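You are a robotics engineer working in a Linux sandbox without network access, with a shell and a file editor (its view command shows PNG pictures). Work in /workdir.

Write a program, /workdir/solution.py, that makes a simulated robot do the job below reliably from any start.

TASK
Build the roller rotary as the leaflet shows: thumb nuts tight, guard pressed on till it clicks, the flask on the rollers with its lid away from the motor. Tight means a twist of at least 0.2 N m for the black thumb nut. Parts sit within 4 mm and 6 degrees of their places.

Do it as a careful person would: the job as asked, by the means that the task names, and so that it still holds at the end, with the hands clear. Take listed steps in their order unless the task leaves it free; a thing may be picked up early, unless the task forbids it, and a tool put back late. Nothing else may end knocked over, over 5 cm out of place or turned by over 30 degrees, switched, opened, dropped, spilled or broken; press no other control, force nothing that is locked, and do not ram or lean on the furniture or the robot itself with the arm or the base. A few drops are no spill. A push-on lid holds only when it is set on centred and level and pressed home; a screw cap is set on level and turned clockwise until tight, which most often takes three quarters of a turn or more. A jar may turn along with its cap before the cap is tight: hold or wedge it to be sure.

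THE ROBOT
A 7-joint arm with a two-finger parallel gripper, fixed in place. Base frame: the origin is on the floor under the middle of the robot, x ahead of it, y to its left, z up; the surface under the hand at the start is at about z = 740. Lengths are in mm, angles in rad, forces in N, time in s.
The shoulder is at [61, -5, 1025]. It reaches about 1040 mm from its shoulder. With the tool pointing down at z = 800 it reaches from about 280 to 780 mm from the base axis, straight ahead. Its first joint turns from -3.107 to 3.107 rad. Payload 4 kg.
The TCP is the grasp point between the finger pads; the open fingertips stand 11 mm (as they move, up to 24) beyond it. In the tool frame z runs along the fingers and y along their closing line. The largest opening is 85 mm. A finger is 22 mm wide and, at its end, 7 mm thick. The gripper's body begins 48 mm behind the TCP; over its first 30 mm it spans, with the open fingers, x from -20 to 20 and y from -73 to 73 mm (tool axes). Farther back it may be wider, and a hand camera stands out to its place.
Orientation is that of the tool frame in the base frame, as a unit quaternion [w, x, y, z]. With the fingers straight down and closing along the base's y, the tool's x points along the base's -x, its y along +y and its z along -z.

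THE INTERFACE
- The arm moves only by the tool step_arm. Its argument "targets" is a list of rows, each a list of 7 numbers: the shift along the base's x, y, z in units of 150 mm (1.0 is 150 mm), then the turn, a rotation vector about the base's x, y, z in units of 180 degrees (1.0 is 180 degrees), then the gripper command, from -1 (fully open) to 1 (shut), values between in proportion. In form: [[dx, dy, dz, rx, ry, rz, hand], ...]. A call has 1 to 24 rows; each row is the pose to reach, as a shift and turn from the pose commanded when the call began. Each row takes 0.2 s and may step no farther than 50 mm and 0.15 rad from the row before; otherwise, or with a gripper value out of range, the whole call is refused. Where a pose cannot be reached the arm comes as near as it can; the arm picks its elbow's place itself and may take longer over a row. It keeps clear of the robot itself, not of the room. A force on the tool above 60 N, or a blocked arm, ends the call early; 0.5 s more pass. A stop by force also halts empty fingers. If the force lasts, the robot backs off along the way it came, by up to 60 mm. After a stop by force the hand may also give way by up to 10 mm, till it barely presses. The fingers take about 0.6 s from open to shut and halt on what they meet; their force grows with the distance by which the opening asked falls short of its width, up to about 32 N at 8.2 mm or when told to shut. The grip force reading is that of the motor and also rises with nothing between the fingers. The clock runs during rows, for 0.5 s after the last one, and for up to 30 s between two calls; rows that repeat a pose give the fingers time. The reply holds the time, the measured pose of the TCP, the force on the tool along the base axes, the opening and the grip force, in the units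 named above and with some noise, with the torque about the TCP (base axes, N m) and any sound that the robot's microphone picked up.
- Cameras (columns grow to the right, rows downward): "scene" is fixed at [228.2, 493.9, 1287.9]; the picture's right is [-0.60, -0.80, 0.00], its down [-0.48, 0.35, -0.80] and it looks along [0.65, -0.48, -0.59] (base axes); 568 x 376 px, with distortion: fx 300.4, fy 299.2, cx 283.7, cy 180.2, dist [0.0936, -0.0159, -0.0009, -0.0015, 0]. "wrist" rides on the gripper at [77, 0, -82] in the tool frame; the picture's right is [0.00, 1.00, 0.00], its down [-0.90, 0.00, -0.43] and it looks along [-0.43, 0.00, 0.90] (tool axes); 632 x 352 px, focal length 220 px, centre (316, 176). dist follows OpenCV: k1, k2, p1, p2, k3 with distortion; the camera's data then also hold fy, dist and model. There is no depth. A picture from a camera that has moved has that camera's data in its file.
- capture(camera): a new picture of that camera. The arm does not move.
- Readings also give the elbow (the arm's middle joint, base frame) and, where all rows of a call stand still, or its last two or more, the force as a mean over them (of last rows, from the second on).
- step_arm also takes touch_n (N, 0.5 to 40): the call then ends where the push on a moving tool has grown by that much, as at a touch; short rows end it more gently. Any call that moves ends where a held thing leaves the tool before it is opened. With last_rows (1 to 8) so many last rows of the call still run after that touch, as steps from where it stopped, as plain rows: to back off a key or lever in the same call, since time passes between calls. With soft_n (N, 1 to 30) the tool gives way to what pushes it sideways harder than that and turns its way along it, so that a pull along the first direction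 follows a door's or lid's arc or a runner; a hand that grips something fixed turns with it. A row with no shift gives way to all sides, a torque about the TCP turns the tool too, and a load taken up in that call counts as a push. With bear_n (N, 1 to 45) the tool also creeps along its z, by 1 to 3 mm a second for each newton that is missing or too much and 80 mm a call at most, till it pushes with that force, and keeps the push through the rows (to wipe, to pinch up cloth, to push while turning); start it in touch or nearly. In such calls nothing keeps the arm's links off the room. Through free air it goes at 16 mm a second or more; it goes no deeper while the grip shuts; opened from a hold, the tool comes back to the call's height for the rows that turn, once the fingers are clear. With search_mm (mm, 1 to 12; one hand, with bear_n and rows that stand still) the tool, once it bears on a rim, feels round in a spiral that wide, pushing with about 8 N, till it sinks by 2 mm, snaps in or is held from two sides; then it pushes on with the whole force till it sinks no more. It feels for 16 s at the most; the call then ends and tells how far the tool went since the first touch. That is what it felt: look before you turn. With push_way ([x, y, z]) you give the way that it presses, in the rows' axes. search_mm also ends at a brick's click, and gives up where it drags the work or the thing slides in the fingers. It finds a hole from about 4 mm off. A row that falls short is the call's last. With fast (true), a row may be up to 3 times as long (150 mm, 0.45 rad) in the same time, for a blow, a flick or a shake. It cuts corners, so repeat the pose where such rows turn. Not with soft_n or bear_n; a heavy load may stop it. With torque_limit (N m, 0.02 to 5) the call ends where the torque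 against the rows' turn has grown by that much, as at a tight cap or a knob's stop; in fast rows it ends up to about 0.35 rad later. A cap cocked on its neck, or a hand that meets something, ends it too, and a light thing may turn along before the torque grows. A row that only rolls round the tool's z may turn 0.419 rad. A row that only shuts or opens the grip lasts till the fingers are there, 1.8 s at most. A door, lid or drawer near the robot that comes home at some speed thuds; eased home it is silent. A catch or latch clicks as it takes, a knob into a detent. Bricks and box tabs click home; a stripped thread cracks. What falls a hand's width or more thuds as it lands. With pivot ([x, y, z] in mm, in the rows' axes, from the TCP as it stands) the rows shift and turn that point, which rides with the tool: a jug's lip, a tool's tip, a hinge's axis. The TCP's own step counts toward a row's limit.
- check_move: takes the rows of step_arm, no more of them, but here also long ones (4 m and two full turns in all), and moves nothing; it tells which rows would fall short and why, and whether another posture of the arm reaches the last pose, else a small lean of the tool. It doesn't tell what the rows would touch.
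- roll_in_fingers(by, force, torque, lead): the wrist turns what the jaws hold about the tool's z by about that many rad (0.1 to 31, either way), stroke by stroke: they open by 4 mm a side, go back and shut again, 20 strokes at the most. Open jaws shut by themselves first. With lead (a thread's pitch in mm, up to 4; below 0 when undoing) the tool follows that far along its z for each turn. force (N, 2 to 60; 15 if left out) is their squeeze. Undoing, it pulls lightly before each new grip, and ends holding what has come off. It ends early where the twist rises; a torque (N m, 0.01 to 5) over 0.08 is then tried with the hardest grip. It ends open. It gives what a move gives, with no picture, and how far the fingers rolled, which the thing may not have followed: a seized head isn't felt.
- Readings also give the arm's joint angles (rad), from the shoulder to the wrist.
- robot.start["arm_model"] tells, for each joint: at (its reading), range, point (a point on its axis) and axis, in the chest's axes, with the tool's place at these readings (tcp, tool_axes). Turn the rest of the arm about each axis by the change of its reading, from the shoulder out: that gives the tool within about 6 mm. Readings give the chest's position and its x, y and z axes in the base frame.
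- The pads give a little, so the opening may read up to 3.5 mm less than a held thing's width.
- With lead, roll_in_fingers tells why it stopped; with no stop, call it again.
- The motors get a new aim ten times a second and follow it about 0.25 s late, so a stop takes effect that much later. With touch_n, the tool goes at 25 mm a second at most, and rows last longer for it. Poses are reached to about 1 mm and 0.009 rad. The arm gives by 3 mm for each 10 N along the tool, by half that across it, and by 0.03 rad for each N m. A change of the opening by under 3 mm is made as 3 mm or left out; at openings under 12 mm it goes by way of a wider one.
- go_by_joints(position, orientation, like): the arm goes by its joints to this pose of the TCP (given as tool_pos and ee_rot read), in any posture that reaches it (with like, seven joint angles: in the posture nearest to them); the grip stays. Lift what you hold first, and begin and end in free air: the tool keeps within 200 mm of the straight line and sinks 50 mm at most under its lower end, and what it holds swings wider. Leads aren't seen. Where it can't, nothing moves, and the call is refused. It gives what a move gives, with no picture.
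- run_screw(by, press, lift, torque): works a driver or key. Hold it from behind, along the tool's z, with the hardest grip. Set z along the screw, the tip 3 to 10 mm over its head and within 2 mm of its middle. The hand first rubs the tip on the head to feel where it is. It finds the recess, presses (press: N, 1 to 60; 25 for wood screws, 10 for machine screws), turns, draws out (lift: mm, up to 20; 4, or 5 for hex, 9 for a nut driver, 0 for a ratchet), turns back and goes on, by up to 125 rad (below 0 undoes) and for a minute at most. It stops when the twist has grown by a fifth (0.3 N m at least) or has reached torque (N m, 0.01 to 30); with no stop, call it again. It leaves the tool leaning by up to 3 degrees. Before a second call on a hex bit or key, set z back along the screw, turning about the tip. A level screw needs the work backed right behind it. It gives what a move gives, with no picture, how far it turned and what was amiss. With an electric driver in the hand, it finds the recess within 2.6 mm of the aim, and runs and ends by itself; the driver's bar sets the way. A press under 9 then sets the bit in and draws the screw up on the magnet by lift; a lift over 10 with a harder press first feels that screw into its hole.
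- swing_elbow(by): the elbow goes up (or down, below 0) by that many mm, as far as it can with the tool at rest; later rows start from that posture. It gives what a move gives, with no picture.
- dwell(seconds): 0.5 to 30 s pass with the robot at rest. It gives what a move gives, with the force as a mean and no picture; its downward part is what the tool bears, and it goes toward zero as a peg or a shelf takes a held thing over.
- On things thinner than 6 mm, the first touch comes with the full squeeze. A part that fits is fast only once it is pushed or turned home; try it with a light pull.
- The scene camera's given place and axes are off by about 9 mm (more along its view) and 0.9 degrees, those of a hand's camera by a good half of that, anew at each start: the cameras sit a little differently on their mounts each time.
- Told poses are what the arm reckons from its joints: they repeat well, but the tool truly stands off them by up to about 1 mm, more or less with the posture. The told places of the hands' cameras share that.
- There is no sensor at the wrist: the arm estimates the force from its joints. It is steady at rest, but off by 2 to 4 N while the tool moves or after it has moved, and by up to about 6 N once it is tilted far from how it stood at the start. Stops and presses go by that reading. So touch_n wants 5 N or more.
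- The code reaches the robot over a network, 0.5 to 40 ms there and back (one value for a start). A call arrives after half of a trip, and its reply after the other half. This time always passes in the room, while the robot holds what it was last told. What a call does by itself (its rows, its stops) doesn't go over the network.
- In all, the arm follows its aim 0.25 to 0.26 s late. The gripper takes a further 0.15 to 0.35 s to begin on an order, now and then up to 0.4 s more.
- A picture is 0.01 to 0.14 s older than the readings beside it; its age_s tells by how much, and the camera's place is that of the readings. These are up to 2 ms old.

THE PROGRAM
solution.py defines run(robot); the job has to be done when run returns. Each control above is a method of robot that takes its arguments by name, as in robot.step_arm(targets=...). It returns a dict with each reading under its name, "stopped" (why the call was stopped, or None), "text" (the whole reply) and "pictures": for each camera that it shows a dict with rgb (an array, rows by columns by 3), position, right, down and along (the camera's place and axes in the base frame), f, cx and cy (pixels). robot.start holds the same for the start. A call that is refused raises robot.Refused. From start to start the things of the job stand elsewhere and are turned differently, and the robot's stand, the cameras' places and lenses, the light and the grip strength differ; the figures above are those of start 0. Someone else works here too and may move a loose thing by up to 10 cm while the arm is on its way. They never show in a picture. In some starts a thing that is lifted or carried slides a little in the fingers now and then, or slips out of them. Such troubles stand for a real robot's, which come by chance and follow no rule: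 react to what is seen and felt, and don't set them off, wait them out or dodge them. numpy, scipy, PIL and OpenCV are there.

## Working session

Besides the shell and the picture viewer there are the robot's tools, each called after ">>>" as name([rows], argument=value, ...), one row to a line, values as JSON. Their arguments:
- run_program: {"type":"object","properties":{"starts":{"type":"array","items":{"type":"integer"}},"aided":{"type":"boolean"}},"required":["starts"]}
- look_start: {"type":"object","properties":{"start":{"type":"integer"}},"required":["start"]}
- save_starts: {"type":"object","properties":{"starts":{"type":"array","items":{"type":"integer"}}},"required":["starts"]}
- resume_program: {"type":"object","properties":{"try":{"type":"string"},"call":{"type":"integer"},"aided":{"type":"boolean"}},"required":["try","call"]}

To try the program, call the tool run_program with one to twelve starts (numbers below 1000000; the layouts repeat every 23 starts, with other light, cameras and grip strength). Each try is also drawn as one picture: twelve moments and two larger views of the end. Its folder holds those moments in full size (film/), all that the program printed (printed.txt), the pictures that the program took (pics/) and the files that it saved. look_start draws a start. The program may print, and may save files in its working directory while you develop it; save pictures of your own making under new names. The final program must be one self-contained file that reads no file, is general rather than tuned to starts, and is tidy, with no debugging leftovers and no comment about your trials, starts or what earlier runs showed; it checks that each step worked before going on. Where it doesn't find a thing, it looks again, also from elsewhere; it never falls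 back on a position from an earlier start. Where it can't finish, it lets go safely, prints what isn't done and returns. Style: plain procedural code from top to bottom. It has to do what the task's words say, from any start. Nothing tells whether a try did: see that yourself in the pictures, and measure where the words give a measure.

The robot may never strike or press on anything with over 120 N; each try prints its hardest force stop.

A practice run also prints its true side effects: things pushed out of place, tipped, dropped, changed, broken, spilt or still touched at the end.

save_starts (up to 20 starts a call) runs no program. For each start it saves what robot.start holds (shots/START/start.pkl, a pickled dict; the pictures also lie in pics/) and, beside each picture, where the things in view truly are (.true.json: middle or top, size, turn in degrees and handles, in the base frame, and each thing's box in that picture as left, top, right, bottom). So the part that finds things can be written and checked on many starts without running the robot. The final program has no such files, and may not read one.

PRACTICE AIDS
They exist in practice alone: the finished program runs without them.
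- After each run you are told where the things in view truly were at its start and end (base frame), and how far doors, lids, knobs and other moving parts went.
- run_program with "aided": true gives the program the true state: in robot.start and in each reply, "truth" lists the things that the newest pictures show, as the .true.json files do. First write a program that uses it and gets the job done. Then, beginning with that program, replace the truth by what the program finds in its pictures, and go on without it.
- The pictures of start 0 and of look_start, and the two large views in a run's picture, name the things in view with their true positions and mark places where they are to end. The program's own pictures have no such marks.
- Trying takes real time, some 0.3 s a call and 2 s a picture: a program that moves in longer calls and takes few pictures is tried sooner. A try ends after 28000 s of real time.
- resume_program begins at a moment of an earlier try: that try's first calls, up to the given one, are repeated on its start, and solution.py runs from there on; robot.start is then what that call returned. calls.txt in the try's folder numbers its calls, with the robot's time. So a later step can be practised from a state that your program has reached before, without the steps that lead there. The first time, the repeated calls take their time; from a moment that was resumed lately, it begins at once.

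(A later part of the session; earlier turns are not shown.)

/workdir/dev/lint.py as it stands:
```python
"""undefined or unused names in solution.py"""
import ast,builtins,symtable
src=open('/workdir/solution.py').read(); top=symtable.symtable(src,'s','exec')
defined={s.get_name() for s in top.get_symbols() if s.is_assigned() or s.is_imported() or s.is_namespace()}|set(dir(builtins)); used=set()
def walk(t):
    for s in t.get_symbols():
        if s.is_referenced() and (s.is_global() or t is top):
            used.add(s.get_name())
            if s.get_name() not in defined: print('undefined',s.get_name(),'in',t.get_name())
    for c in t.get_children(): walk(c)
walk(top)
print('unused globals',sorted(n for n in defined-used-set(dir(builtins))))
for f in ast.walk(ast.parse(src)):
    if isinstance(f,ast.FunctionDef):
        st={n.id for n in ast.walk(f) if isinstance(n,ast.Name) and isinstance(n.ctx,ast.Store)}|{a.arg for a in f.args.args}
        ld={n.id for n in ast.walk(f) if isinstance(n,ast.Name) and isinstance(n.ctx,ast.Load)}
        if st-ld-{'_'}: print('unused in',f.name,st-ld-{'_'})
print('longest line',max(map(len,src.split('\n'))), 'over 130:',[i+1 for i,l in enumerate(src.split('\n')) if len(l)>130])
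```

```bash
cd /workdir && cp solution.py dev/final_054.py && wc -l solution.py && cat dev/chk.py && ls && python dev/lint.py 2>&1 | tail -5
```

```text
1748 solution.py
import numpy as np
# base, motor, 2 blocks, 2 bars, 2 rollers, flask, 4 nuts, guard: x y [yaw], from the run's reply
D={224:"648 140 93;654 42 93;651 92 -177;642 257 -177;650 92 3;641 256 3;626 164 93;668 166 94;646 175 93;599 254;608 90;694 95;685 259;652 66 93",
225:"603 45 -95;612 141 -95;607 92 175;593 -72 175;592 -72 174;606 91 175;622 17 -95;580 21 -95;600 9 -95;650 88;550 -68;564 95;636 -76;609 118 -95",
226:"574 -22 -84;564 75 -84;585 -138 -174;569 26 6;585 -138 -174;568 25 6;598 -45 -84;556 -47 -84;578 -56 -84;628 -134;612 30;526 21;543 -142;566 52 -84",
227:"643 138 86;636 41 86;651 255 -4;640 91 -4;651 255 176;639 92 176;666 162 86;624 164 86;646 173 86;609 258;683 88;597 94;694 252;638 64 86",
228:"676 15 -89;674 112 -89;676 62 1;678 -102 -179;675 62 1;678 -101 1;698 -10 -89;655 -10 -89;677 -19 -89;632 61;718 63;721 -101;635 -103;675 89 -89",
229:"630 137 92;634 40 92;625 254 2;632 90 3;625 254 3;631 90 3;608 162 92;650 164 93;629 172 93;668 256;675 92;589 88;582 252;633 63 92",
230:"619 123 -93;625 219 -93;622 169 177;612 6 176;612 5 177;621 169 -3;597 98 -93;639 96 -93;617 86 -93;570 8;655 3;579 172;665 167;623 196 -93",
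231:"618 106 -77;597 201 -77;608 152 13;644 -8 -167;644 -8 -167;607 152 13;645 87 -77;604 77 -77;627 71 -77;686 2;602 -18;566 142;650 161;602 178 -77",
232:"658 -40 -90;658 58 -90;658 8 180;658 -156 0;658 8 180;658 -156 180;679 -64 -90;637 -64 -90;658 -75 -90;615 -157;701 -157;701 7;615 7;658 34 -89",
233:"625 46 -92;629 143 -92;627 93 178;621 -71 178;626 93 -2;621 -71 178;646 19 -92;604 21 -92;625 10 -92;670 91;584 94;578 -70;664 -73;628 120 -91",
234:"708 165 -104;731 259 -104;679 52 166;720 211 -14;719 211 -14;678 52 -14;722 136 -104;681 146 -104;699 131 -104;761 200;720 41;637 62;677 221;726 236 -104",
235:"608 10 -90;609 107 -90;609 57 180;609 -106 180;608 57 -180;608 -106 0;630 -15 -90;588 -15 -90;609 -26 -90;651 57;565 57;651 -107;565 -107;608 84 -90"}
K=['motor']+['block']*2+['bar']*2+['roller']*2+['flask']+['nut']*4+['guard']
S=dict(motor=[(-97.4,0)],block=[(-47.4,0),(116.8,0)],bar=[(-47.4,0),(116.8,0)],roller=[(26,21),(26,-21)],flask=[(34.8,0)],nut=[(x,y) for x in(-47.4,116.8) for y in(43,-43)],guard=[(-74.4,0)])
for s,t in D.items():
    b,*P=[list(map(float,p.split())) for p in t.split(';')]; a=np.radians(b[2]); R=np.array([[np.cos(a),np.sin(a)],[-np.sin(a),np.cos(a)]])
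    e=[np.linalg.norm(np.array(S[k])-R@(np.array(p[:2])-b[:2]),axis=1).min() for k,p in zip(K,P)]
    y=[abs((p[2]-b[2])%180-90) if k in('bar','block') else abs((p[2]-b[2]+180)%360-180) for k,p in zip(K,P) if k!='nut']
    print(s,'worst',round(max(e),1),'mm',K[int(np.argmax(e))],max(y),'deg')
build.py
dev
pics
runs
shots
solution.py
src
start0
unused globals ['run']
longest line 128 over 130: []
```

>>> run_program(starts=[259,260,261,262,263,264,265,266,267,268,269,270])

```text
start 259: the program ran to its end; ended at 1616 s after 461 calls; force stops 0; side effects: none; picture: runs/054_start259/film.png
truly, at the start (base frame, mm): rotary base middle [641.0, -55.0, 780.0], turned 73.0 degrees; drive motor middle [424.0, -200.0, 761.0], turned 77.0 degrees; bearing block middle [456.0, -32.0, 765.0], turned -169.0 degrees; keeper bar middle [647.0, -308.0, 745.0], turned -69.0 degrees; bearing block middle [674.0, -491.0, 765.0], turned -174.0 degrees; keeper bar middle [732.0, -392.0, 745.0], turned 56.0 degrees; blue roller middle [623.0, 151.0, 755.0], turned 176.0 degrees; blue roller middle [478.0, 308.0, 755.0], turned 88.0 degrees; steel flask middle [788.0, 176.0, 767.0], turned 12.0 degrees; black thumb nut middle [365.0, -7.0, 750.0], turned 111.0 degrees; black thumb nut middle [385.0, 61.0, 750.0], turned -148.0 degrees; black thumb nut middle [336.0, -367.0, 750.0], turned -82.0 degrees; black thumb nut middle [527.0, -266.0, 750.0], turned 179.0 degrees; wheel guard middle [542.0, -434.0, 751.0], turned -5.0 degrees
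truly, at the end (base frame, mm): rotary base middle [641.0, -55.0, 780.0], turned 73.0 degrees; drive motor middle [612.0, -148.0, 773.0], turned 73.0 degrees; bearing block middle [628.0, -100.0, 777.0], turned 163.0 degrees; keeper bar middle [627.0, -100.0, 807.0], turned -17.0 degrees; bearing block middle [676.0, 56.0, 777.0], turned 163.0 degrees; keeper bar middle [675.0, 57.0, 807.0], turned -17.0 degrees; blue roller middle [669.0, -37.0, 793.0], turned 73.0 degrees; blue roller middle [629.0, -25.0, 793.0], turned 73.0 degrees; steel flask middle [652.0, -22.0, 826.0], turned 73.0 degrees; black thumb nut middle [717.0, 44.0, 822.0], turned 87.0 degrees; black thumb nut middle [668.0, -113.0, 822.0], turned 158.0 degrees; black thumb nut middle [635.0, 69.0, 822.0], turned -56.0 degrees; black thumb nut middle [586.0, -88.0, 822.0], turned -177.0 degrees; wheel guard middle [619.0, -126.0, 785.0], turned 73.0 degrees; rotary leaflet middle [862.0, -66.0, 873.0], turned -92.0 degrees; roller rest middle [725.0, 273.0, 749.0], turned -77.0 degrees
truly, parts that move: brown gift box lid flap turns from 90 (shut) to 0 (open) degrees: 0 at the start, 0 to 0 on the way, 0 at the end; brown gift box left lid wing turns from 90 (shut) to 0 (open) degrees: 0 at the start, 0 to 0 on the way, 0 at the end; brown gift box lid turns from 90 (shut) to 0 (open) degrees: 0 at the start, 0 to 0 on the way, 0 at the end
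Trouble with a thumb nut tight: the arm was stopped on its way (stopped in row 7: the held thing left the tool; the commanded pose is now the measured one).
Trouble with a thumb nut tight: the nut was not laid down (stopped in row 2: the held thing left the tool; the commanded pose is now the measured one).
Trouble with a thumb nut tight: the nut did not come up (stopped in row 6: the held thing left the tool; the commanded pose is now the measured one).
Trouble with the guard clicked on: the guard did not come up (stopped in row 6: the held thing left the tool; the commanded pose is now the measured one).
The rotary is built.

start 260: the program ran to its end; ended at 1249 s after 320 calls; force stops 0; side effects: none; picture: runs/054_start260/film.png
truly, at the start (base frame, mm): rotary base middle [661.0, 130.0, 780.0], turned -88.0 degrees; drive motor middle [526.0, -75.0, 761.0], turned -72.0 degrees; bearing block middle [666.0, -78.0, 765.0], turned -1.0 degrees; keeper bar middle [793.0, -174.0, 745.0], turned 2.0 degrees; bearing block middle [691.0, -134.0, 765.0], turned 1.0 degrees; keeper bar middle [727.0, -256.0, 745.0], turned 138.0 degrees; blue roller middle [433.0, 289.0, 755.0], turned 112.0 degrees; blue roller middle [664.0, 402.0, 765.0], turned -94.0 degrees; steel flask middle [793.0, 477.0, 767.0], turned 141.0 degrees; black thumb nut middle [761.0, -32.0, 750.0], turned -46.0 degrees; black thumb nut middle [647.0, -178.0, 750.0], turned 155.0 degrees; black thumb nut middle [586.0, -191.0, 750.0], turned -12.0 degrees; black thumb nut middle [536.0, 85.0, 750.0], turned 63.0 degrees; wheel guard middle [550.0, -322.0, 751.0], turned 126.0 degrees
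truly, at the end (base frame, mm): rotary base middle [661.0, 130.0, 780.0], turned -88.0 degrees; drive motor middle [657.0, 227.0, 773.0], turned -88.0 degrees; bearing block middle [659.0, 177.0, 777.0], turned 2.0 degrees; keeper bar middle [665.0, 12.0, 807.0], turned 3.0 degrees; bearing block middle [665.0, 13.0, 777.0], turned 2.0 degrees; keeper bar middle [659.0, 177.0, 807.0], turned -178.0 degrees; blue roller middle [641.0, 104.0, 793.0], turned -88.0 degrees; blue roller middle [683.0, 106.0, 793.0], turned -88.0 degrees; steel flask middle [662.0, 94.0, 826.0], turned -88.0 degrees; black thumb nut middle [702.0, 178.0, 822.0], turned -37.0 degrees; black thumb nut middle [622.0, 11.0, 822.0], turned 150.0 degrees; black thumb nut middle [708.0, 14.0, 822.0], turned -16.0 degrees; black thumb nut middle [616.0, 175.0, 822.0], turned 45.0 degrees; wheel guard middle [658.0, 204.0, 785.0], turned -88.0 degrees; rotary leaflet middle [906.0, 181.0, 873.0], turned -94.0 degrees; roller rest middle [669.0, 400.0, 749.0], turned -94.0 degrees
truly, parts that move: brown gift box left lid wing turns from 90 (shut) to 0 (open) degrees: 0 at the start, 0 to 0 on the way, 0 at the end; brown gift box lid flap turns from 90 (shut) to 0 (open) degrees: 0 at the start, 0 to 0 on the way, 0 at the end
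Trouble with a keeper bar on its studs: the bar is not where it was.
The rotary is built.

start 261: the program ran to its end; ended at 1247 s after 302 calls; force stops 0; side effects: none; picture: runs/054_start261/film.png
truly, at the start (base frame, mm): rotary base middle [695.0, 19.0, 780.0], turned -95.0 degrees; drive motor middle [546.0, 112.0, 761.0], turned -52.0 degrees; bearing block middle [495.0, -97.0, 765.0], turned 86.0 degrees; keeper bar middle [723.0, -429.0, 745.0], turned -155.0 degrees; bearing block middle [406.0, -164.0, 765.0], turned 73.0 degrees; keeper bar middle [549.0, -235.0, 745.0], turned -63.0 degrees; blue roller middle [588.0, 304.0, 765.0], turned -95.0 degrees; blue roller middle [650.0, 299.0, 765.0], turned -95.0 degrees; steel flask middle [721.0, 287.0, 780.0], turned -95.0 degrees; black thumb nut middle [479.0, 40.0, 750.0], turned 28.0 degrees; black thumb nut middle [725.0, -212.0, 750.0], turned 122.0 degrees; black thumb nut middle [506.0, 222.0, 750.0], turned 98.0 degrees; black thumb nut middle [636.0, -185.0, 750.0], turned 179.0 degrees; wheel guard middle [554.0, -404.0, 751.0], turned 154.0 degrees; roller rest middle [655.0, 297.0, 749.0], turned -95.0 degrees
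truly, at the end (base frame, mm): rotary base middle [695.0, 19.0, 780.0], turned -95.0 degrees; drive motor middle [704.0, 116.0, 773.0], turned -95.0 degrees; bearing block middle [700.0, 66.0, 777.0], turned 175.0 degrees; keeper bar middle [684.0, -98.0, 807.0], turned 174.0 degrees; bearing block middle [685.0, -97.0, 777.0], turned 175.0 degrees; keeper bar middle [699.0, 66.0, 807.0], turned -5.0 degrees; blue roller middle [715.0, -8.0, 793.0], turned -95.0 degrees; blue roller middle [673.0, -5.0, 793.0], turned -95.0 degrees; steel flask middle [693.0, -17.0, 826.0], turned -95.0 degrees; black thumb nut middle [742.0, 62.0, 822.0], turned 18.0 degrees; black thumb nut middle [642.0, -94.0, 822.0], turned 111.0 degrees; black thumb nut middle [728.0, -102.0, 822.0], turned 42.0 degrees; black thumb nut middle [657.0, 69.0, 822.0], turned -175.0 degrees; wheel guard middle [702.0, 92.0, 785.0], turned -95.0 degrees; rotary leaflet middle [911.0, 86.0, 873.0], turned -92.0 degrees; roller rest middle [655.0, 297.0, 749.0], turned -95.0 degrees
truly, parts that move: brown gift box left lid wing turns from 90 (shut) to 0 (open) degrees: 0 at the start, 0 to 0 on the way, 0 at the end; brown gift box lid flap turns from 90 (shut) to 0 (open) degrees: 0 at the start, 0 to 0 on the way, 0 at the end; brown gift box lid turns from 90 (shut) to 0 (open) degrees: 0 at the start, 0 to 0 on the way, 0 at the end
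The rotary is built.

start 262: the program ran to its end; ended at 1335 s after 322 calls; force stops 0; side effects: none; picture: runs/054_start262/film.png
truly, at the start (base frame, mm): rotary base middle [564.0, 47.0, 780.0], turned -89.0 degrees; drive motor middle [543.0, -161.0, 761.0], turned -1.0 degrees; bearing block middle [685.0, -137.0, 765.0], turned -127.0 degrees; keeper bar middle [646.0, -233.0, 745.0], turned 6.0 degrees; bearing block middle [381.0, -172.0, 765.0], turned -96.0 degrees; keeper bar middle [673.0, -318.0, 745.0], turned -51.0 degrees; blue roller middle [354.0, 334.0, 755.0], turned -57.0 degrees; blue roller middle [607.0, 378.0, 765.0], turned -99.0 degrees; steel flask middle [688.0, 273.0, 767.0], turned 131.0 degrees; black thumb nut middle [688.0, 149.0, 750.0], turned -68.0 degrees; black thumb nut middle [403.0, -75.0, 750.0], turned -127.0 degrees; black thumb nut middle [736.0, 71.0, 750.0], turned 82.0 degrees; black thumb nut middle [430.0, 110.0, 750.0], turned -85.0 degrees; wheel guard middle [506.0, -308.0, 751.0], turned 81.0 degrees
truly, at the end (base frame, mm): rotary base middle [564.0, 47.0, 780.0], turned -89.0 degrees; drive motor middle [563.0, 144.0, 773.0], turned -89.0 degrees; bearing block middle [563.0, 94.0, 777.0], turned -179.0 degrees; keeper bar middle [563.0, 94.0, 807.0], turned 1.0 degrees; bearing block middle [567.0, -69.0, 777.0], turned 1.0 degrees; keeper bar middle [566.0, -70.0, 807.0], turned 0.0 degrees; blue roller middle [586.0, 21.0, 793.0], turned -89.0 degrees; blue roller middle [544.0, 22.0, 793.0], turned -89.0 degrees; steel flask middle [565.0, 11.0, 826.0], turned -89.0 degrees; black thumb nut middle [523.0, -71.0, 822.0], turned -120.0 degrees; black thumb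 nut middle [521.0, 93.0, 822.0], turned -117.0 degrees; black thumb nut middle [609.0, -69.0, 822.0], turned 14.0 degrees; black thumb nut middle [607.0, 95.0, 822.0], turned -107.0 degrees; wheel guard middle [563.0, 121.0, 785.0], turned -89.0 degrees; rotary leaflet middle [873.0, 68.0, 873.0], turned -90.0 degrees; roller rest middle [612.0, 376.0, 749.0], turned -99.0 degrees
truly, parts that move: brown gift box lid flap turns from 90 (shut) to 0 (open) degrees: 0 at the start, 0 to 0 on the way, 0 at the end; brown gift box left lid wing turns from 90 (shut) to 0 (open) degrees: 0 at the start, 0 to 0 on the way, 0 at the end
Trouble with the flask on the rollers: the arm was stopped on its way (stopped in row 6: the held thing left the tool; the commanded pose is now the measured one).
The rotary is built.

start 263: the program ran to its end; ended at 1283 s after 342 calls; force stops 0; side effects: none; picture: runs/054_start263/film.png
truly, at the start (base frame, mm): rotary base middle [711.0, 12.0, 780.0], turned 77.0 degrees; drive motor middle [538.0, 150.0, 761.0], turned 99.0 degrees; bearing block middle [453.0, -37.0, 765.0], turned 165.0 degrees; keeper bar middle [563.0, -281.0, 745.0], turned 54.0 degrees; bearing block middle [537.0, -187.0, 765.0], turned 6.0 degrees; keeper bar middle [682.0, -394.0, 745.0], turned 71.0 degrees; blue roller middle [602.0, 393.0, 765.0], turned -116.0 degrees; blue roller middle [658.0, 365.0, 765.0], turned -116.0 degrees; steel flask middle [753.0, 392.0, 775.0], turned -130.0 degrees; black thumb nut middle [519.0, -95.0, 750.0], turned 178.0 degrees; black thumb nut middle [403.0, 221.0, 750.0], turned -109.0 degrees; black thumb nut middle [575.0, 78.0, 750.0], turned 32.0 degrees; black thumb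 nut middle [678.0, -242.0, 750.0], turned -4.0 degrees; wheel guard middle [780.0, -347.0, 751.0], turned 8.0 degrees; brown gift box lid flap middle [673.0, -520.0, 741.0], turned to 0.0 degrees (shut 90.0, open 0.0)
truly, at the end (base frame, mm): rotary base middle [711.0, 11.0, 780.0], turned 77.0 degrees; drive motor middle [691.0, -84.0, 773.0], turned 78.0 degrees; bearing block middle [737.0, 125.0, 777.0], turned 168.0 degrees; keeper bar middle [701.0, -34.0, 807.0], turned -13.0 degrees; bearing block middle [702.0, -34.0, 777.0], turned -13.0 degrees; keeper bar middle [737.0, 126.0, 807.0], turned 167.0 degrees; blue roller middle [696.0, 40.0, 793.0], turned 78.0 degrees; blue roller middle [738.0, 32.0, 793.0], turned 78.0 degrees; steel flask middle [719.0, 45.0, 826.0], turned 78.0 degrees; black thumb nut middle [779.0, 116.0, 822.0], turned 172.0 degrees; black thumb nut middle [695.0, 135.0, 822.0], turned -146.0 degrees; black thumb nut middle [743.0, -44.0, 822.0], turned -8.0 degrees; black thumb nut middle [659.0, -25.0, 822.0], turned -6.0 degrees; wheel guard middle [695.0, -61.0, 785.0], turned 78.0 degrees; rotary leaflet middle [928.0, 52.0, 873.0], turned -90.0 degrees; roller rest middle [662.0, 361.0, 749.0], turned -116.0 degrees
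truly, parts that move: brown gift box lid flap turns from 90 (shut) to 0 (open) degrees: 0 at the start, 0 to 0 on the way, 0 at the end; brown gift box left lid wing turns from 90 (shut) to 0 (open) degrees: 0 at the start, 0 to 0 on the way, 0 at the end; brown gift box lid turns from 90 (shut) to 0 (open) degrees: 0 at the start, 0 to 0 on the way, 0 at the end
Trouble with the motor in its pocket: the motor is not where it was.
The rotary is built.

start 264: the program ran to its end; ended at 1239 s after 307 calls; force stops 0; side effects: none; picture: runs/054_start264/film.png
truly, at the start (base frame, mm): rotary base middle [615.0, -55.0, 780.0], turned -85.0 degrees; drive motor middle [451.0, -262.0, 761.0], turned -47.0 degrees; bearing block middle [701.0, -260.0, 765.0], turned 33.0 degrees; keeper bar middle [406.0, -376.0, 745.0], turned -9.0 degrees; bearing block middle [421.0, -171.0, 765.0], turned -168.0 degrees; keeper bar middle [571.0, -264.0, 745.0], turned 25.0 degrees; blue roller middle [532.0, 246.0, 765.0], turned -87.0 degrees; blue roller middle [594.0, 249.0, 765.0], turned -87.0 degrees; steel flask middle [746.0, 301.0, 767.0], turned -98.0 degrees; black thumb nut middle [727.0, -15.0, 750.0], turned 50.0 degrees; black thumb nut middle [374.0, 60.0, 750.0], turned 167.0 degrees; black thumb nut middle [400.0, 191.0, 750.0], turned -120.0 degrees; black thumb nut middle [521.0, -381.0, 750.0], turned -98.0 degrees; wheel guard middle [417.0, -38.0, 751.0], turned 101.0 degrees; roller rest middle [599.0, 248.0, 749.0], turned -87.0 degrees
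truly, at the end (base frame, mm): rotary base middle [615.0, -56.0, 780.0], turned -85.0 degrees; drive motor middle [606.0, 41.0, 773.0], turned -85.0 degrees; bearing block middle [625.0, -172.0, 777.0], turned 5.0 degrees; keeper bar middle [625.0, -172.0, 807.0], turned 5.0 degrees; bearing block middle [610.0, -9.0, 777.0], turned -175.0 degrees; keeper bar middle [610.0, -8.0, 807.0], turned 6.0 degrees; blue roller middle [638.0, -79.0, 793.0], turned -85.0 degrees; blue roller middle [596.0, -83.0, 793.0], turned -85.0 degrees; steel flask middle [618.0, -91.0, 826.0], turned -85.0 degrees; black thumb nut middle [568.0, -13.0, 822.0], turned 31.0 degrees; black thumb nut middle [654.0, -5.0, 822.0], turned 134.0 degrees; black thumb nut middle [583.0, -176.0, 822.0], turned 161.0 degrees; black thumb nut middle [668.0, -168.0, 822.0], turned -84.0 degrees; wheel guard middle [608.0, 18.0, 785.0], turned -85.0 degrees; rotary leaflet middle [867.0, -16.0, 873.0], turned -90.0 degrees; roller rest middle [600.0, 248.0, 749.0], turned -87.0 degrees
truly, parts that move: brown gift box lid flap turns from 90 (shut) to 0 (open) degrees: 0 at the start, 0 to 0 on the way, 0 at the end; brown gift box lid turns from 90 (shut) to 0 (open) degrees: 0 at the start, 0 to 0 on the way, 0 at the end
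The rotary is built.

start 265: the program ran to its end; ended at 1255 s after 305 calls; force stops 0; side effects: none; picture: runs/054_start265/film.png
truly, at the start (base frame, mm): rotary base middle [654.0, 74.0, 780.0], turned -88.0 degrees; drive motor middle [551.0, -393.0, 761.0], turned -21.0 degrees; bearing block middle [545.0, -35.0, 765.0], turned 93.0 degrees; keeper bar middle [742.0, -130.0, 745.0], turned -171.0 degrees; bearing block middle [816.0, -192.0, 765.0], turned 13.0 degrees; keeper bar middle [611.0, -151.0, 745.0], turned -156.0 degrees; blue roller middle [479.0, 419.0, 755.0], turned -99.0 degrees; blue roller middle [679.0, 398.0, 765.0], turned -97.0 degrees; steel flask middle [769.0, 124.0, 767.0], turned 102.0 degrees; black thumb nut middle [518.0, 53.0, 750.0], turned 77.0 degrees; black thumb nut middle [783.0, 9.0, 750.0], turned 65.0 degrees; black thumb nut middle [470.0, 126.0, 750.0], turned -29.0 degrees; black thumb nut middle [434.0, -222.0, 750.0], turned -47.0 degrees; wheel guard middle [732.0, -284.0, 751.0], turned 176.0 degrees
truly, at the end (base frame, mm): rotary base middle [654.0, 74.0, 780.0], turned -88.0 degrees; drive motor middle [651.0, 171.0, 773.0], turned -88.0 degrees; bearing block middle [652.0, 121.0, 777.0], turned -178.0 degrees; keeper bar middle [652.0, 121.0, 807.0], turned -178.0 degrees; bearing block middle [657.0, -43.0, 777.0], turned 2.0 degrees; keeper bar middle [658.0, -43.0, 807.0], turned -179.0 degrees; blue roller middle [676.0, 49.0, 793.0], turned -88.0 degrees; blue roller middle [634.0, 48.0, 793.0], turned -88.0 degrees; steel flask middle [655.0, 37.0, 826.0], turned -88.0 degrees; black thumb nut middle [695.0, 122.0, 822.0], turned 71.0 degrees; black thumb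 nut middle [609.0, 120.0, 822.0], turned 96.0 degrees; black thumb nut middle [614.0, -44.0, 822.0], turned -65.0 degrees; black thumb nut middle [700.0, -42.0, 822.0], turned -38.0 degrees; wheel guard middle [652.0, 148.0, 785.0], turned -88.0 degrees; rotary leaflet middle [923.0, 58.0, 873.0], turned -91.0 degrees; roller rest middle [685.0, 396.0, 749.0], turned -97.0 degrees
truly, parts that move: brown gift box left lid wing turns from 90 (shut) to 0 (open) degrees: 0 at the start, 0 to 0 on the way, 0 at the end; brown gift box lid flap turns from 90 (shut) to 0 (open) degrees: 0 at the start, 0 to 0 on the way, 0 at the end
The rotary is built.

start 266: the program ran to its end; ended at 1748 s after 468 calls; force stops 0; side effects: none; picture: runs/054_start266/film.png
truly, at the start (base frame, mm): rotary base middle [606.0, 127.0, 780.0], turned -105.0 degrees; drive motor middle [722.0, -250.0, 761.0], turned 82.0 degrees; bearing block middle [538.0, -299.0, 765.0], turned 23.0 degrees; keeper bar middle [598.0, -226.0, 745.0], turned -1.0 degrees; bearing block middle [669.0, -112.0, 765.0], turned -47.0 degrees; keeper bar middle [355.0, -187.0, 745.0], turned 157.0 degrees; blue roller middle [559.0, 420.0, 765.0], turned -90.0 degrees; blue roller middle [348.0, 199.0, 755.0], turned 90.0 degrees; steel flask middle [821.0, 449.0, 767.0], turned -102.0 degrees; black thumb nut middle [627.0, 526.0, 750.0], turned 134.0 degrees; black thumb nut middle [467.0, -180.0, 750.0], turned 104.0 degrees; black thumb nut middle [486.0, -106.0, 750.0], turned -78.0 degrees; black thumb nut middle [406.0, 159.0, 750.0], turned 87.0 degrees; wheel guard middle [367.0, -81.0, 751.0], turned 46.0 degrees; roller rest middle [628.0, 419.0, 749.0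], turned -90.0 degrees
truly, at the end (base frame, mm): rotary base middle [606.0, 127.0, 780.0], turned -105.0 degrees; drive motor middle [632.0, 221.0, 773.0], turned -106.0 degrees; bearing block middle [575.0, 14.0, 777.0], turned -16.0 degrees; keeper bar middle [618.0, 173.0, 807.0], turned -16.0 degrees; bearing block middle [619.0, 172.0, 777.0], turned -16.0 degrees; keeper bar middle [574.0, 14.0, 807.0], turned 164.0 degrees; blue roller middle [620.0, 97.0, 793.0], turned -105.0 degrees; blue roller middle [580.0, 108.0, 793.0], turned -106.0 degrees; steel flask middle [597.0, 93.0, 826.0], turned -105.0 degrees; black thumb nut middle [534.0, 26.0, 822.0], turned 49.0 degrees; black thumb nut middle [616.0, 3.0, 822.0], turned 108.0 degrees; black thumb nut middle [577.0, 184.0, 822.0], turned -68.0 degrees; black thumb nut middle [660.0, 161.0, 822.0], turned 46.0 degrees; wheel guard middle [626.0, 198.0, 785.0], turned -105.0 degrees; rotary leaflet middle [844.0, 139.0, 873.0], turned -88.0 degrees; roller rest middle [627.0, 418.0, 749.0], turned -90.0 degrees
truly, parts that move: brown gift box left lid wing turns from 90 (shut) to 0 (open) degrees: 0 at the start, 0 to 0 on the way, 0 at the end; brown gift box lid flap turns from 90 (shut) to 0 (open) degrees: 0 at the start, 0 to 0 on the way, 0 at the end; brown gift box lid turns from 90 (shut) to 0 (open) degrees: 0 at the start, 0 to 0 on the way, 0 at the end
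Trouble with the motor in its pocket: the motor did not come up (stopped in row 6: the held thing left the tool; the commanded pose is now the measured one).
Trouble with the guard clicked on: the arm was stopped on its way (stopped in row 10: the held thing left the tool; the commanded pose is now the measured one).
Trouble with the guard clicked on: the guard did not come up (stopped in row 5: the held thing left the tool; the commanded pose is now the measured one).
The rotary is built.

start 267: the program ran to its end; ended at 1330 s after 362 calls; force stops 0; side effects: none; picture: runs/054_start267/film.png
truly, at the start (base frame, mm): rotary base middle [708.0, 111.0, 780.0], turned -91.0 degrees; drive motor middle [516.0, -60.0, 761.0], turned 90.0 degrees; bearing block middle [556.0, 155.0, 765.0], turned -150.0 degrees; keeper bar middle [796.0, -202.0, 745.0], turned -179.0 degrees; bearing block middle [731.0, -121.0, 765.0], turned -15.0 degrees; keeper bar middle [520.0, -223.0, 745.0], turned -8.0 degrees; blue roller middle [557.0, 423.0, 765.0], turned -78.0 degrees; blue roller middle [617.0, 436.0, 765.0], turned -78.0 degrees; steel flask middle [753.0, 458.0, 767.0], turned 89.0 degrees; black thumb nut middle [552.0, 266.0, 750.0], turned -34.0 degrees; black thumb nut middle [807.0, 251.0, 750.0], turned 154.0 degrees; black thumb nut middle [606.0, 85.0, 750.0], turned 30.0 degrees; black thumb nut middle [581.0, -39.0, 750.0], turned -57.0 degrees; wheel guard middle [594.0, -131.0, 751.0], turned -136.0 degrees
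truly, at the end (base frame, mm): rotary base middle [708.0, 111.0, 780.0], turned -91.0 degrees; drive motor middle [710.0, 208.0, 773.0], turned -91.0 degrees; bearing block middle [709.0, 158.0, 777.0], turned 179.0 degrees; keeper bar middle [709.0, 158.0, 807.0], turned 178.0 degrees; bearing block middle [705.0, -6.0, 777.0], turned -1.0 degrees; keeper bar middle [705.0, -6.0, 807.0], turned -1.0 degrees; blue roller middle [728.0, 85.0, 793.0], turned -91.0 degrees; blue roller middle [686.0, 88.0, 793.0], turned -91.0 degrees; steel flask middle [707.0, 76.0, 826.0], turned -92.0 degrees; black thumb nut middle [748.0, -7.0, 822.0], turned -89.0 degrees; black thumb nut middle [662.0, -5.0, 822.0], turned 114.0 degrees; black thumb nut middle [752.0, 157.0, 822.0], turned 3.0 degrees; black thumb nut middle [666.0, 159.0, 822.0], turned -35.0 degrees; wheel guard middle [710.0, 185.0, 785.0], turned -92.0 degrees; rotary leaflet middle [961.0, 198.0, 873.0], turned -84.0 degrees; roller rest middle [622.0, 435.0, 749.0], turned -78.0 degrees
truly, parts that move: brown gift box left lid wing turns from 90 (shut) to 0 (open) degrees: 0 at the start, 0 to 0 on the way, 0 at the end; brown gift box left back ear turns from 90 (shut) to 0 (open) degrees: 0 at the start, 0 to 0 on the way, 0 at the end; brown gift box lid flap turns from 90 (shut) to 0 (open) degrees: 0 at the start, 0 to 0 on the way, 0 at the end
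Trouble with a thumb nut tight: the nut is not where it was.
Trouble with the guard clicked on: the guard slipped out of the fingers.
The rotary is built.

start 268: the program ran to its end; ended at 1260 s after 334 calls; force stops 0; side effects: none; picture: runs/054_start268/film.png
truly, at the start (base frame, mm): rotary base middle [708.0, 160.0, 780.0], turned -90.0 degrees; drive motor middle [512.0, 13.0, 761.0], turned 54.0 degrees; bearing block middle [618.0, -92.0, 765.0], turned 73.0 degrees; keeper bar middle [707.0, -167.0, 745.0], turned -131.0 degrees; bearing block middle [659.0, -293.0, 765.0], turned -58.0 degrees; keeper bar middle [779.0, -59.0, 745.0], turned -42.0 degrees; blue roller middle [655.0, 464.0, 765.0], turned -88.0 degrees; blue roller middle [518.0, 507.0, 755.0], turned -96.0 degrees; steel flask middle [747.0, 350.0, 767.0], turned -170.0 degrees; black thumb nut middle [458.0, 200.0, 750.0], turned -122.0 degrees; black thumb nut middle [546.0, -73.0, 750.0], turned -101.0 degrees; black thumb nut middle [803.0, 278.0, 750.0], turned 36.0 degrees; black thumb nut middle [546.0, 102.0, 750.0], turned -64.0 degrees; wheel guard middle [378.0, -21.0, 751.0], turned 83.0 degrees; brown gift box lid flap middle [723.0, -420.0, 741.0], turned to 0.0 degrees (shut 90.0, open 0.0); brown gift box left lid wing middle [622.0, -509.0, 741.0], turned to 0.0 degrees (shut 90.0, open 0.0)
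truly, at the end (base frame, mm): rotary base middle [708.0, 160.0, 780.0], turned -90.0 degrees; drive motor middle [708.0, 257.0, 773.0], turned -90.0 degrees; bearing block middle [707.0, 208.0, 777.0], turned 0.0 degrees; keeper bar middle [707.0, 44.0, 807.0], turned 180.0 degrees; bearing block middle [707.0, 44.0, 777.0], turned 0.0 degrees; keeper bar middle [708.0, 208.0, 807.0], turned 0.0 degrees; blue roller middle [686.0, 137.0, 793.0], turned -90.0 degrees; blue roller middle [728.0, 135.0, 793.0], turned -90.0 degrees; steel flask middle [707.0, 124.0, 826.0], turned -90.0 degrees; black thumb nut middle [665.0, 43.0, 822.0], turned -174.0 degrees; black thumb nut middle [751.0, 43.0, 822.0], turned -109.0 degrees; black thumb nut middle [751.0, 207.0, 822.0], turned 7.0 degrees; black thumb nut middle [665.0, 207.0, 822.0], turned -87.0 degrees; wheel guard middle [708.0, 234.0, 785.0], turned -90.0 degrees; rotary leaflet middle [966.0, 145.0, 873.0], turned -94.0 degrees; roller rest middle [721.0, 465.0, 749.0], turned -88.0 degrees
truly, parts that move: brown gift box lid flap turns from 90 (shut) to 0 (open) degrees: 0 at the start, 0 to 0 on the way, 0 at the end; brown gift box left lid wing turns from 90 (shut) to 0 (open) degrees: 0 at the start, 0 to 0 on the way, 0 at the end; brown gift box left back ear turns from 90 (shut) to 0 (open) degrees: 0 at the start, 0 to 0 on the way, 0 at the end
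Trouble with the motor in its pocket: the motor is not where it was.
The rotary is built.

start 269: the program ran to its end; ended at 1290 s after 324 calls; force stops 0; side effects: none; picture: runs/054_start269/film.png
truly, at the start (base frame, mm): rotary base middle [608.0, 110.0, 780.0], turned -90.0 degrees; drive motor middle [718.0, -20.0, 761.0], turned -120.0 degrees; bearing block middle [544.0, -309.0, 765.0], turned 60.0 degrees; keeper bar middle [683.0, -168.0, 745.0], turned 146.0 degrees; bearing block middle [428.0, 9.0, 765.0], turned 61.0 degrees; keeper bar middle [401.0, -103.0, 745.0], turned 140.0 degrees; blue roller middle [545.0, 425.0, 765.0], turned -100.0 degrees; blue roller middle [606.0, 414.0, 765.0], turned -100.0 degrees; steel flask middle [448.0, 333.0, 767.0], turned 70.0 degrees; black thumb nut middle [717.0, 146.0, 750.0], turned -39.0 degrees; black thumb nut middle [550.0, -174.0, 750.0], turned 150.0 degrees; black thumb nut middle [502.0, 129.0, 750.0], turned 138.0 degrees; black thumb nut middle [504.0, -44.0, 750.0], turned 13.0 degrees; wheel guard middle [366.0, -227.0, 751.0], turned -173.0 degrees; roller rest middle [611.0, 412.0, 749.0], turned -100.0 degrees
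truly, at the end (base frame, mm): rotary base middle [608.0, 110.0, 780.0], turned -90.0 degrees; drive motor middle [608.0, 208.0, 773.0], turned -90.0 degrees; bearing block middle [608.0, -7.0, 777.0], turned 180.0 degrees; keeper bar middle [607.0, 157.0, 807.0], turned 180.0 degrees; bearing block middle [608.0, 157.0, 777.0], turned 0.0 degrees; keeper bar middle [608.0, -7.0, 807.0], turned 180.0 degrees; blue roller middle [629.0, 85.0, 793.0], turned -90.0 degrees; blue roller middle [587.0, 85.0, 793.0], turned -90.0 degrees; steel flask middle [608.0, 74.0, 826.0], turned -90.0 degrees; black thumb nut middle [565.0, -7.0, 822.0], turned -78.0 degrees; black thumb nut middle [651.0, -7.0, 822.0], turned 135.0 degrees; black thumb nut middle [651.0, 157.0, 822.0], turned 146.0 degrees; black thumb nut middle [565.0, 157.0, 822.0], turned 0.0 degrees; wheel guard middle [608.0, 184.0, 785.0], turned -90.0 degrees; rotary leaflet middle [871.0, 100.0, 873.0], turned -89.0 degrees; roller rest middle [611.0, 412.0, 749.0], turned -100.0 degrees
truly, parts that move: brown gift box left lid wing turns from 90 (shut) to 0 (open) degrees: 0 at the start, 0 to 0 on the way, 0 at the end; brown gift box lid flap turns from 90 (shut) to 0 (open) degrees: 0 at the start, 0 to 0 on the way, 0 at the end
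Trouble with a bearing block on its studs: the block did not come up (stopped in row 6: the held thing left the tool; the commanded pose is now the measured one).
The rotary is built.

start 270: the program ran to its end; ended at 1446 s after 345 calls; force stops 0; side effects: none; picture: runs/054_start270/film.png
truly, at the start (base frame, mm): rotary base middle [648.0, 140.0, 780.0], turned 93.0 degrees; drive motor middle [539.0, -143.0, 761.0], turned -89.0 degrees; bearing block middle [632.0, -102.0, 765.0], turned -124.0 degrees; keeper bar middle [667.0, -209.0, 745.0], turned -1.0 degrees; bearing block middle [481.0, -346.0, 765.0], turned -170.0 degrees; keeper bar middle [621.0, -335.0, 745.0], turned -50.0 degrees; blue roller middle [583.0, 462.0, 765.0], turned -100.0 degrees; blue roller middle [644.0, 452.0, 765.0], turned -100.0 degrees; steel flask middle [775.0, 401.0, 770.0], turned 170.0 degrees; black thumb nut middle [363.0, 252.0, 750.0], turned 142.0 degrees; black thumb nut middle [527.0, 57.0, 750.0], turned 34.0 degrees; black thumb nut middle [474.0, 215.0, 750.0], turned 64.0 degrees; black thumb nut middle [491.0, 122.0, 750.0], turned -84.0 degrees; wheel guard middle [399.0, -238.0, 751.0], turned -52.0 degrees; rotary leaflet middle [864.0, 58.0, 873.0], turned -91.0 degrees; roller rest middle [649.0, 449.0, 749.0], turned -100.0 degrees
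truly, at the end (base frame, mm): rotary base middle [648.0, 140.0, 780.0], turned 93.0 degrees; drive motor middle [653.0, 43.0, 773.0], turned 93.0 degrees; bearing block middle [651.0, 93.0, 777.0], turned -177.0 degrees; keeper bar middle [650.0, 93.0, 807.0], turned 3.0 degrees; bearing block middle [642.0, 256.0, 777.0], turned -177.0 degrees; keeper bar middle [641.0, 256.0, 807.0], turned 3.0 degrees; blue roller middle [626.0, 164.0, 793.0], turned 93.0 degrees; blue roller middle [668.0, 166.0, 793.0], turned 93.0 degrees; steel flask middle [646.0, 176.0, 826.0], turned 93.0 degrees; black thumb nut middle [599.0, 254.0, 822.0], turned 90.0 degrees; black thumb nut middle [608.0, 91.0, 822.0], turned 16.0 degrees; black thumb nut middle [694.0, 95.0, 822.0], turned 16.0 degrees; black thumb nut middle [685.0, 259.0, 822.0], turned -103.0 degrees; wheel guard middle [652.0, 66.0, 785.0], turned 93.0 degrees; rotary leaflet middle [864.0, 58.0, 873.0], turned -91.0 degrees; roller rest middle [649.0, 449.0, 749.0], turned -100.0 degrees
truly, parts that move: brown gift box left lid wing turns from 90 (shut) to 0 (open) degrees: 0 at the start, 0 to 0 on the way, 0 at the end; brown gift box lid flap turns from 90 (shut) to 0 (open) degrees: 0 at the start, 0 to 0 on the way, 0 at the end; brown gift box lid turns from 90 (shut) to 0 (open) degrees: 0 at the start, 0 to 0 on the way, 0 at the end
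Trouble with a keeper bar on its studs: the arm was stopped on its way (stopped in row 3: the held thing left the tool; the commanded pose is now the measured one).
Trouble with a keeper bar on its studs: the arm was stopped on its way (stopped in row 7: the held thing left the tool; the commanded pose is now the measured one).
The rotary is built.
```

```bash
cd /workdir && python - <<'E'
import re
s=open('dev/chk.py').read()
D='''D={259:"641 -55 73;612 -148 73;628 -100 163;676 56 163;627 -100 -17;675 57 -17;669 -37 73;629 -25 73;652 -22 73;717 44;668 -113;635 69;586 -88;619 -126 73",
260:"661 130 -88;657 227 -88;659 177 2;665 13 2;665 12 3;659 177 -178;641 104 -88;683 106 -88;662 94 -88;702 178;622 11;708 14;616 175;658 204 -88",
261:"695 19 -95;704 116 -95;700 66 175;685 -97 175;684 -98 174;699 66 -5;715 -8 -95;673 -5 -95;693 -17 -95;742 62;642 -94;728 -102;657 69;702 92 -95",
262:"564 47 -89;563 144 -89;563 94 -179;567 -69 1;563 94 1;566 -70 0;586 21 -89;544 22 -89;565 11 -89;523 -71;521 93;609 -69;607 95;563 121 -89",
263:"711 11 77;691 -84 78;737 125 168;702 -34 -13;701 -34 -13;737 126 167;696 40 78;738 32 78;719 45 78;779 116;695 135;743 -44;659 -25;695 -61 78",
264:"615 -56 -85;606 41 -85;625 -172 5;610 -9 -175;625 -172 5;610 -8 6;638 -79 -85;596 -83 -85;618 -91 -85;568 -13;654 -5;583 -176;668 -168;608 18 -85",
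265:"654 74 -88;651 171 -88;652 121 -178;657 -43 2;652 121 -178;658 -43 -179;676 49 -88;634 48 -88;655 37 -88;695 122;609 120;614 -44;700 -42;652 148 -88",
266:"606 127 -105;632 221 -106;575 14 -16;619 172 -16;618 173 -16;574 14 164;620 97 -105;580 108 -106;597 93 -105;534 26;616 3;577 184;660 161;626 198 -105",
267:"708 111 -91;710 208 -91;709 158 179;705 -6 -1;709 158 178;705 -6 -1;728 85 -91;686 88 -91;707 76 -92;748 -7;662 -5;752 157;666 159;710 185 -92",
268:"708 160 -90;708 257 -90;707 208 0;707 44 0;707 44 180;708 208 0;686 137 -90;728 135 -90;707 124 -90;665 43;751 43;751 207;665 207;708 234 -90",
269:"608 110 -90;608 208 -90;608 -7 180;608 157 0;607 157 180;608 -7 180;629 85 -90;587 85 -90;608 74 -90;565 -7;651 -7;651 157;565 157;608 184 -90",
270:"648 140 93;653 43 93;651 93 -177;642 256 -177;650 93 3;641 256 3;626 164 93;668 166 93;646 176 93;599 254;608 91;694 95;685 259;652 66 93"}
'''
s=re.sub(r'D=\{.*?"\}\n',lambda m:D,s,flags=re.S)
open('dev/chk.py','w').write(s)
E
python dev/chk.py; cmp solution.py dev/final_054.py && echo same; ls runs/054_start259 | head; cat runs/054_start259/printed.txt; grep -c . runs/054_start259/calls.txt; grep -n -i "click\|thud\|crack" runs/054_start2*/calls.txt | cut -c1-200 | head -40
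```

```text
259 worst 1.1 mm roller 0.0 deg
260 worst 1.3 mm bar 1.0 deg
261 worst 1.7 mm flask 1.0 deg
262 worst 1.5 mm roller 1.0 deg
263 worst 2.0 mm block 1.0 deg
264 worst 1.2 mm bar 1.0 deg
265 worst 2.2 mm flask 1.0 deg
266 worst 1.8 mm bar 1.0 deg
267 worst 2.7 mm roller 1.0 deg
268 worst 3.2 mm roller 0.0 deg
269 worst 1.2 mm flask 0.0 deg
270 worst 1.3 mm flask 0.0 deg
same
calls.txt
film
film.png
pics
printed.txt
solution.py
Trouble with a thumb nut tight: the arm was stopped on its way (stopped in row 7: the held thing left the tool; the commanded pose is now the measured one).
Trouble with a thumb nut tight: the nut was not laid down (stopped in row 2: the held thing left the tool; the commanded pose is now the measured one).
Trouble with a thumb nut tight: the nut did not come up (stopped in row 6: the held thing left the tool; the commanded pose is now the measured one).
Trouble with the guard clicked on: the guard did not come up (stopped in row 6: the held thing left the tool; the commanded pose is now the measured one).
The rotary is built.
461
```

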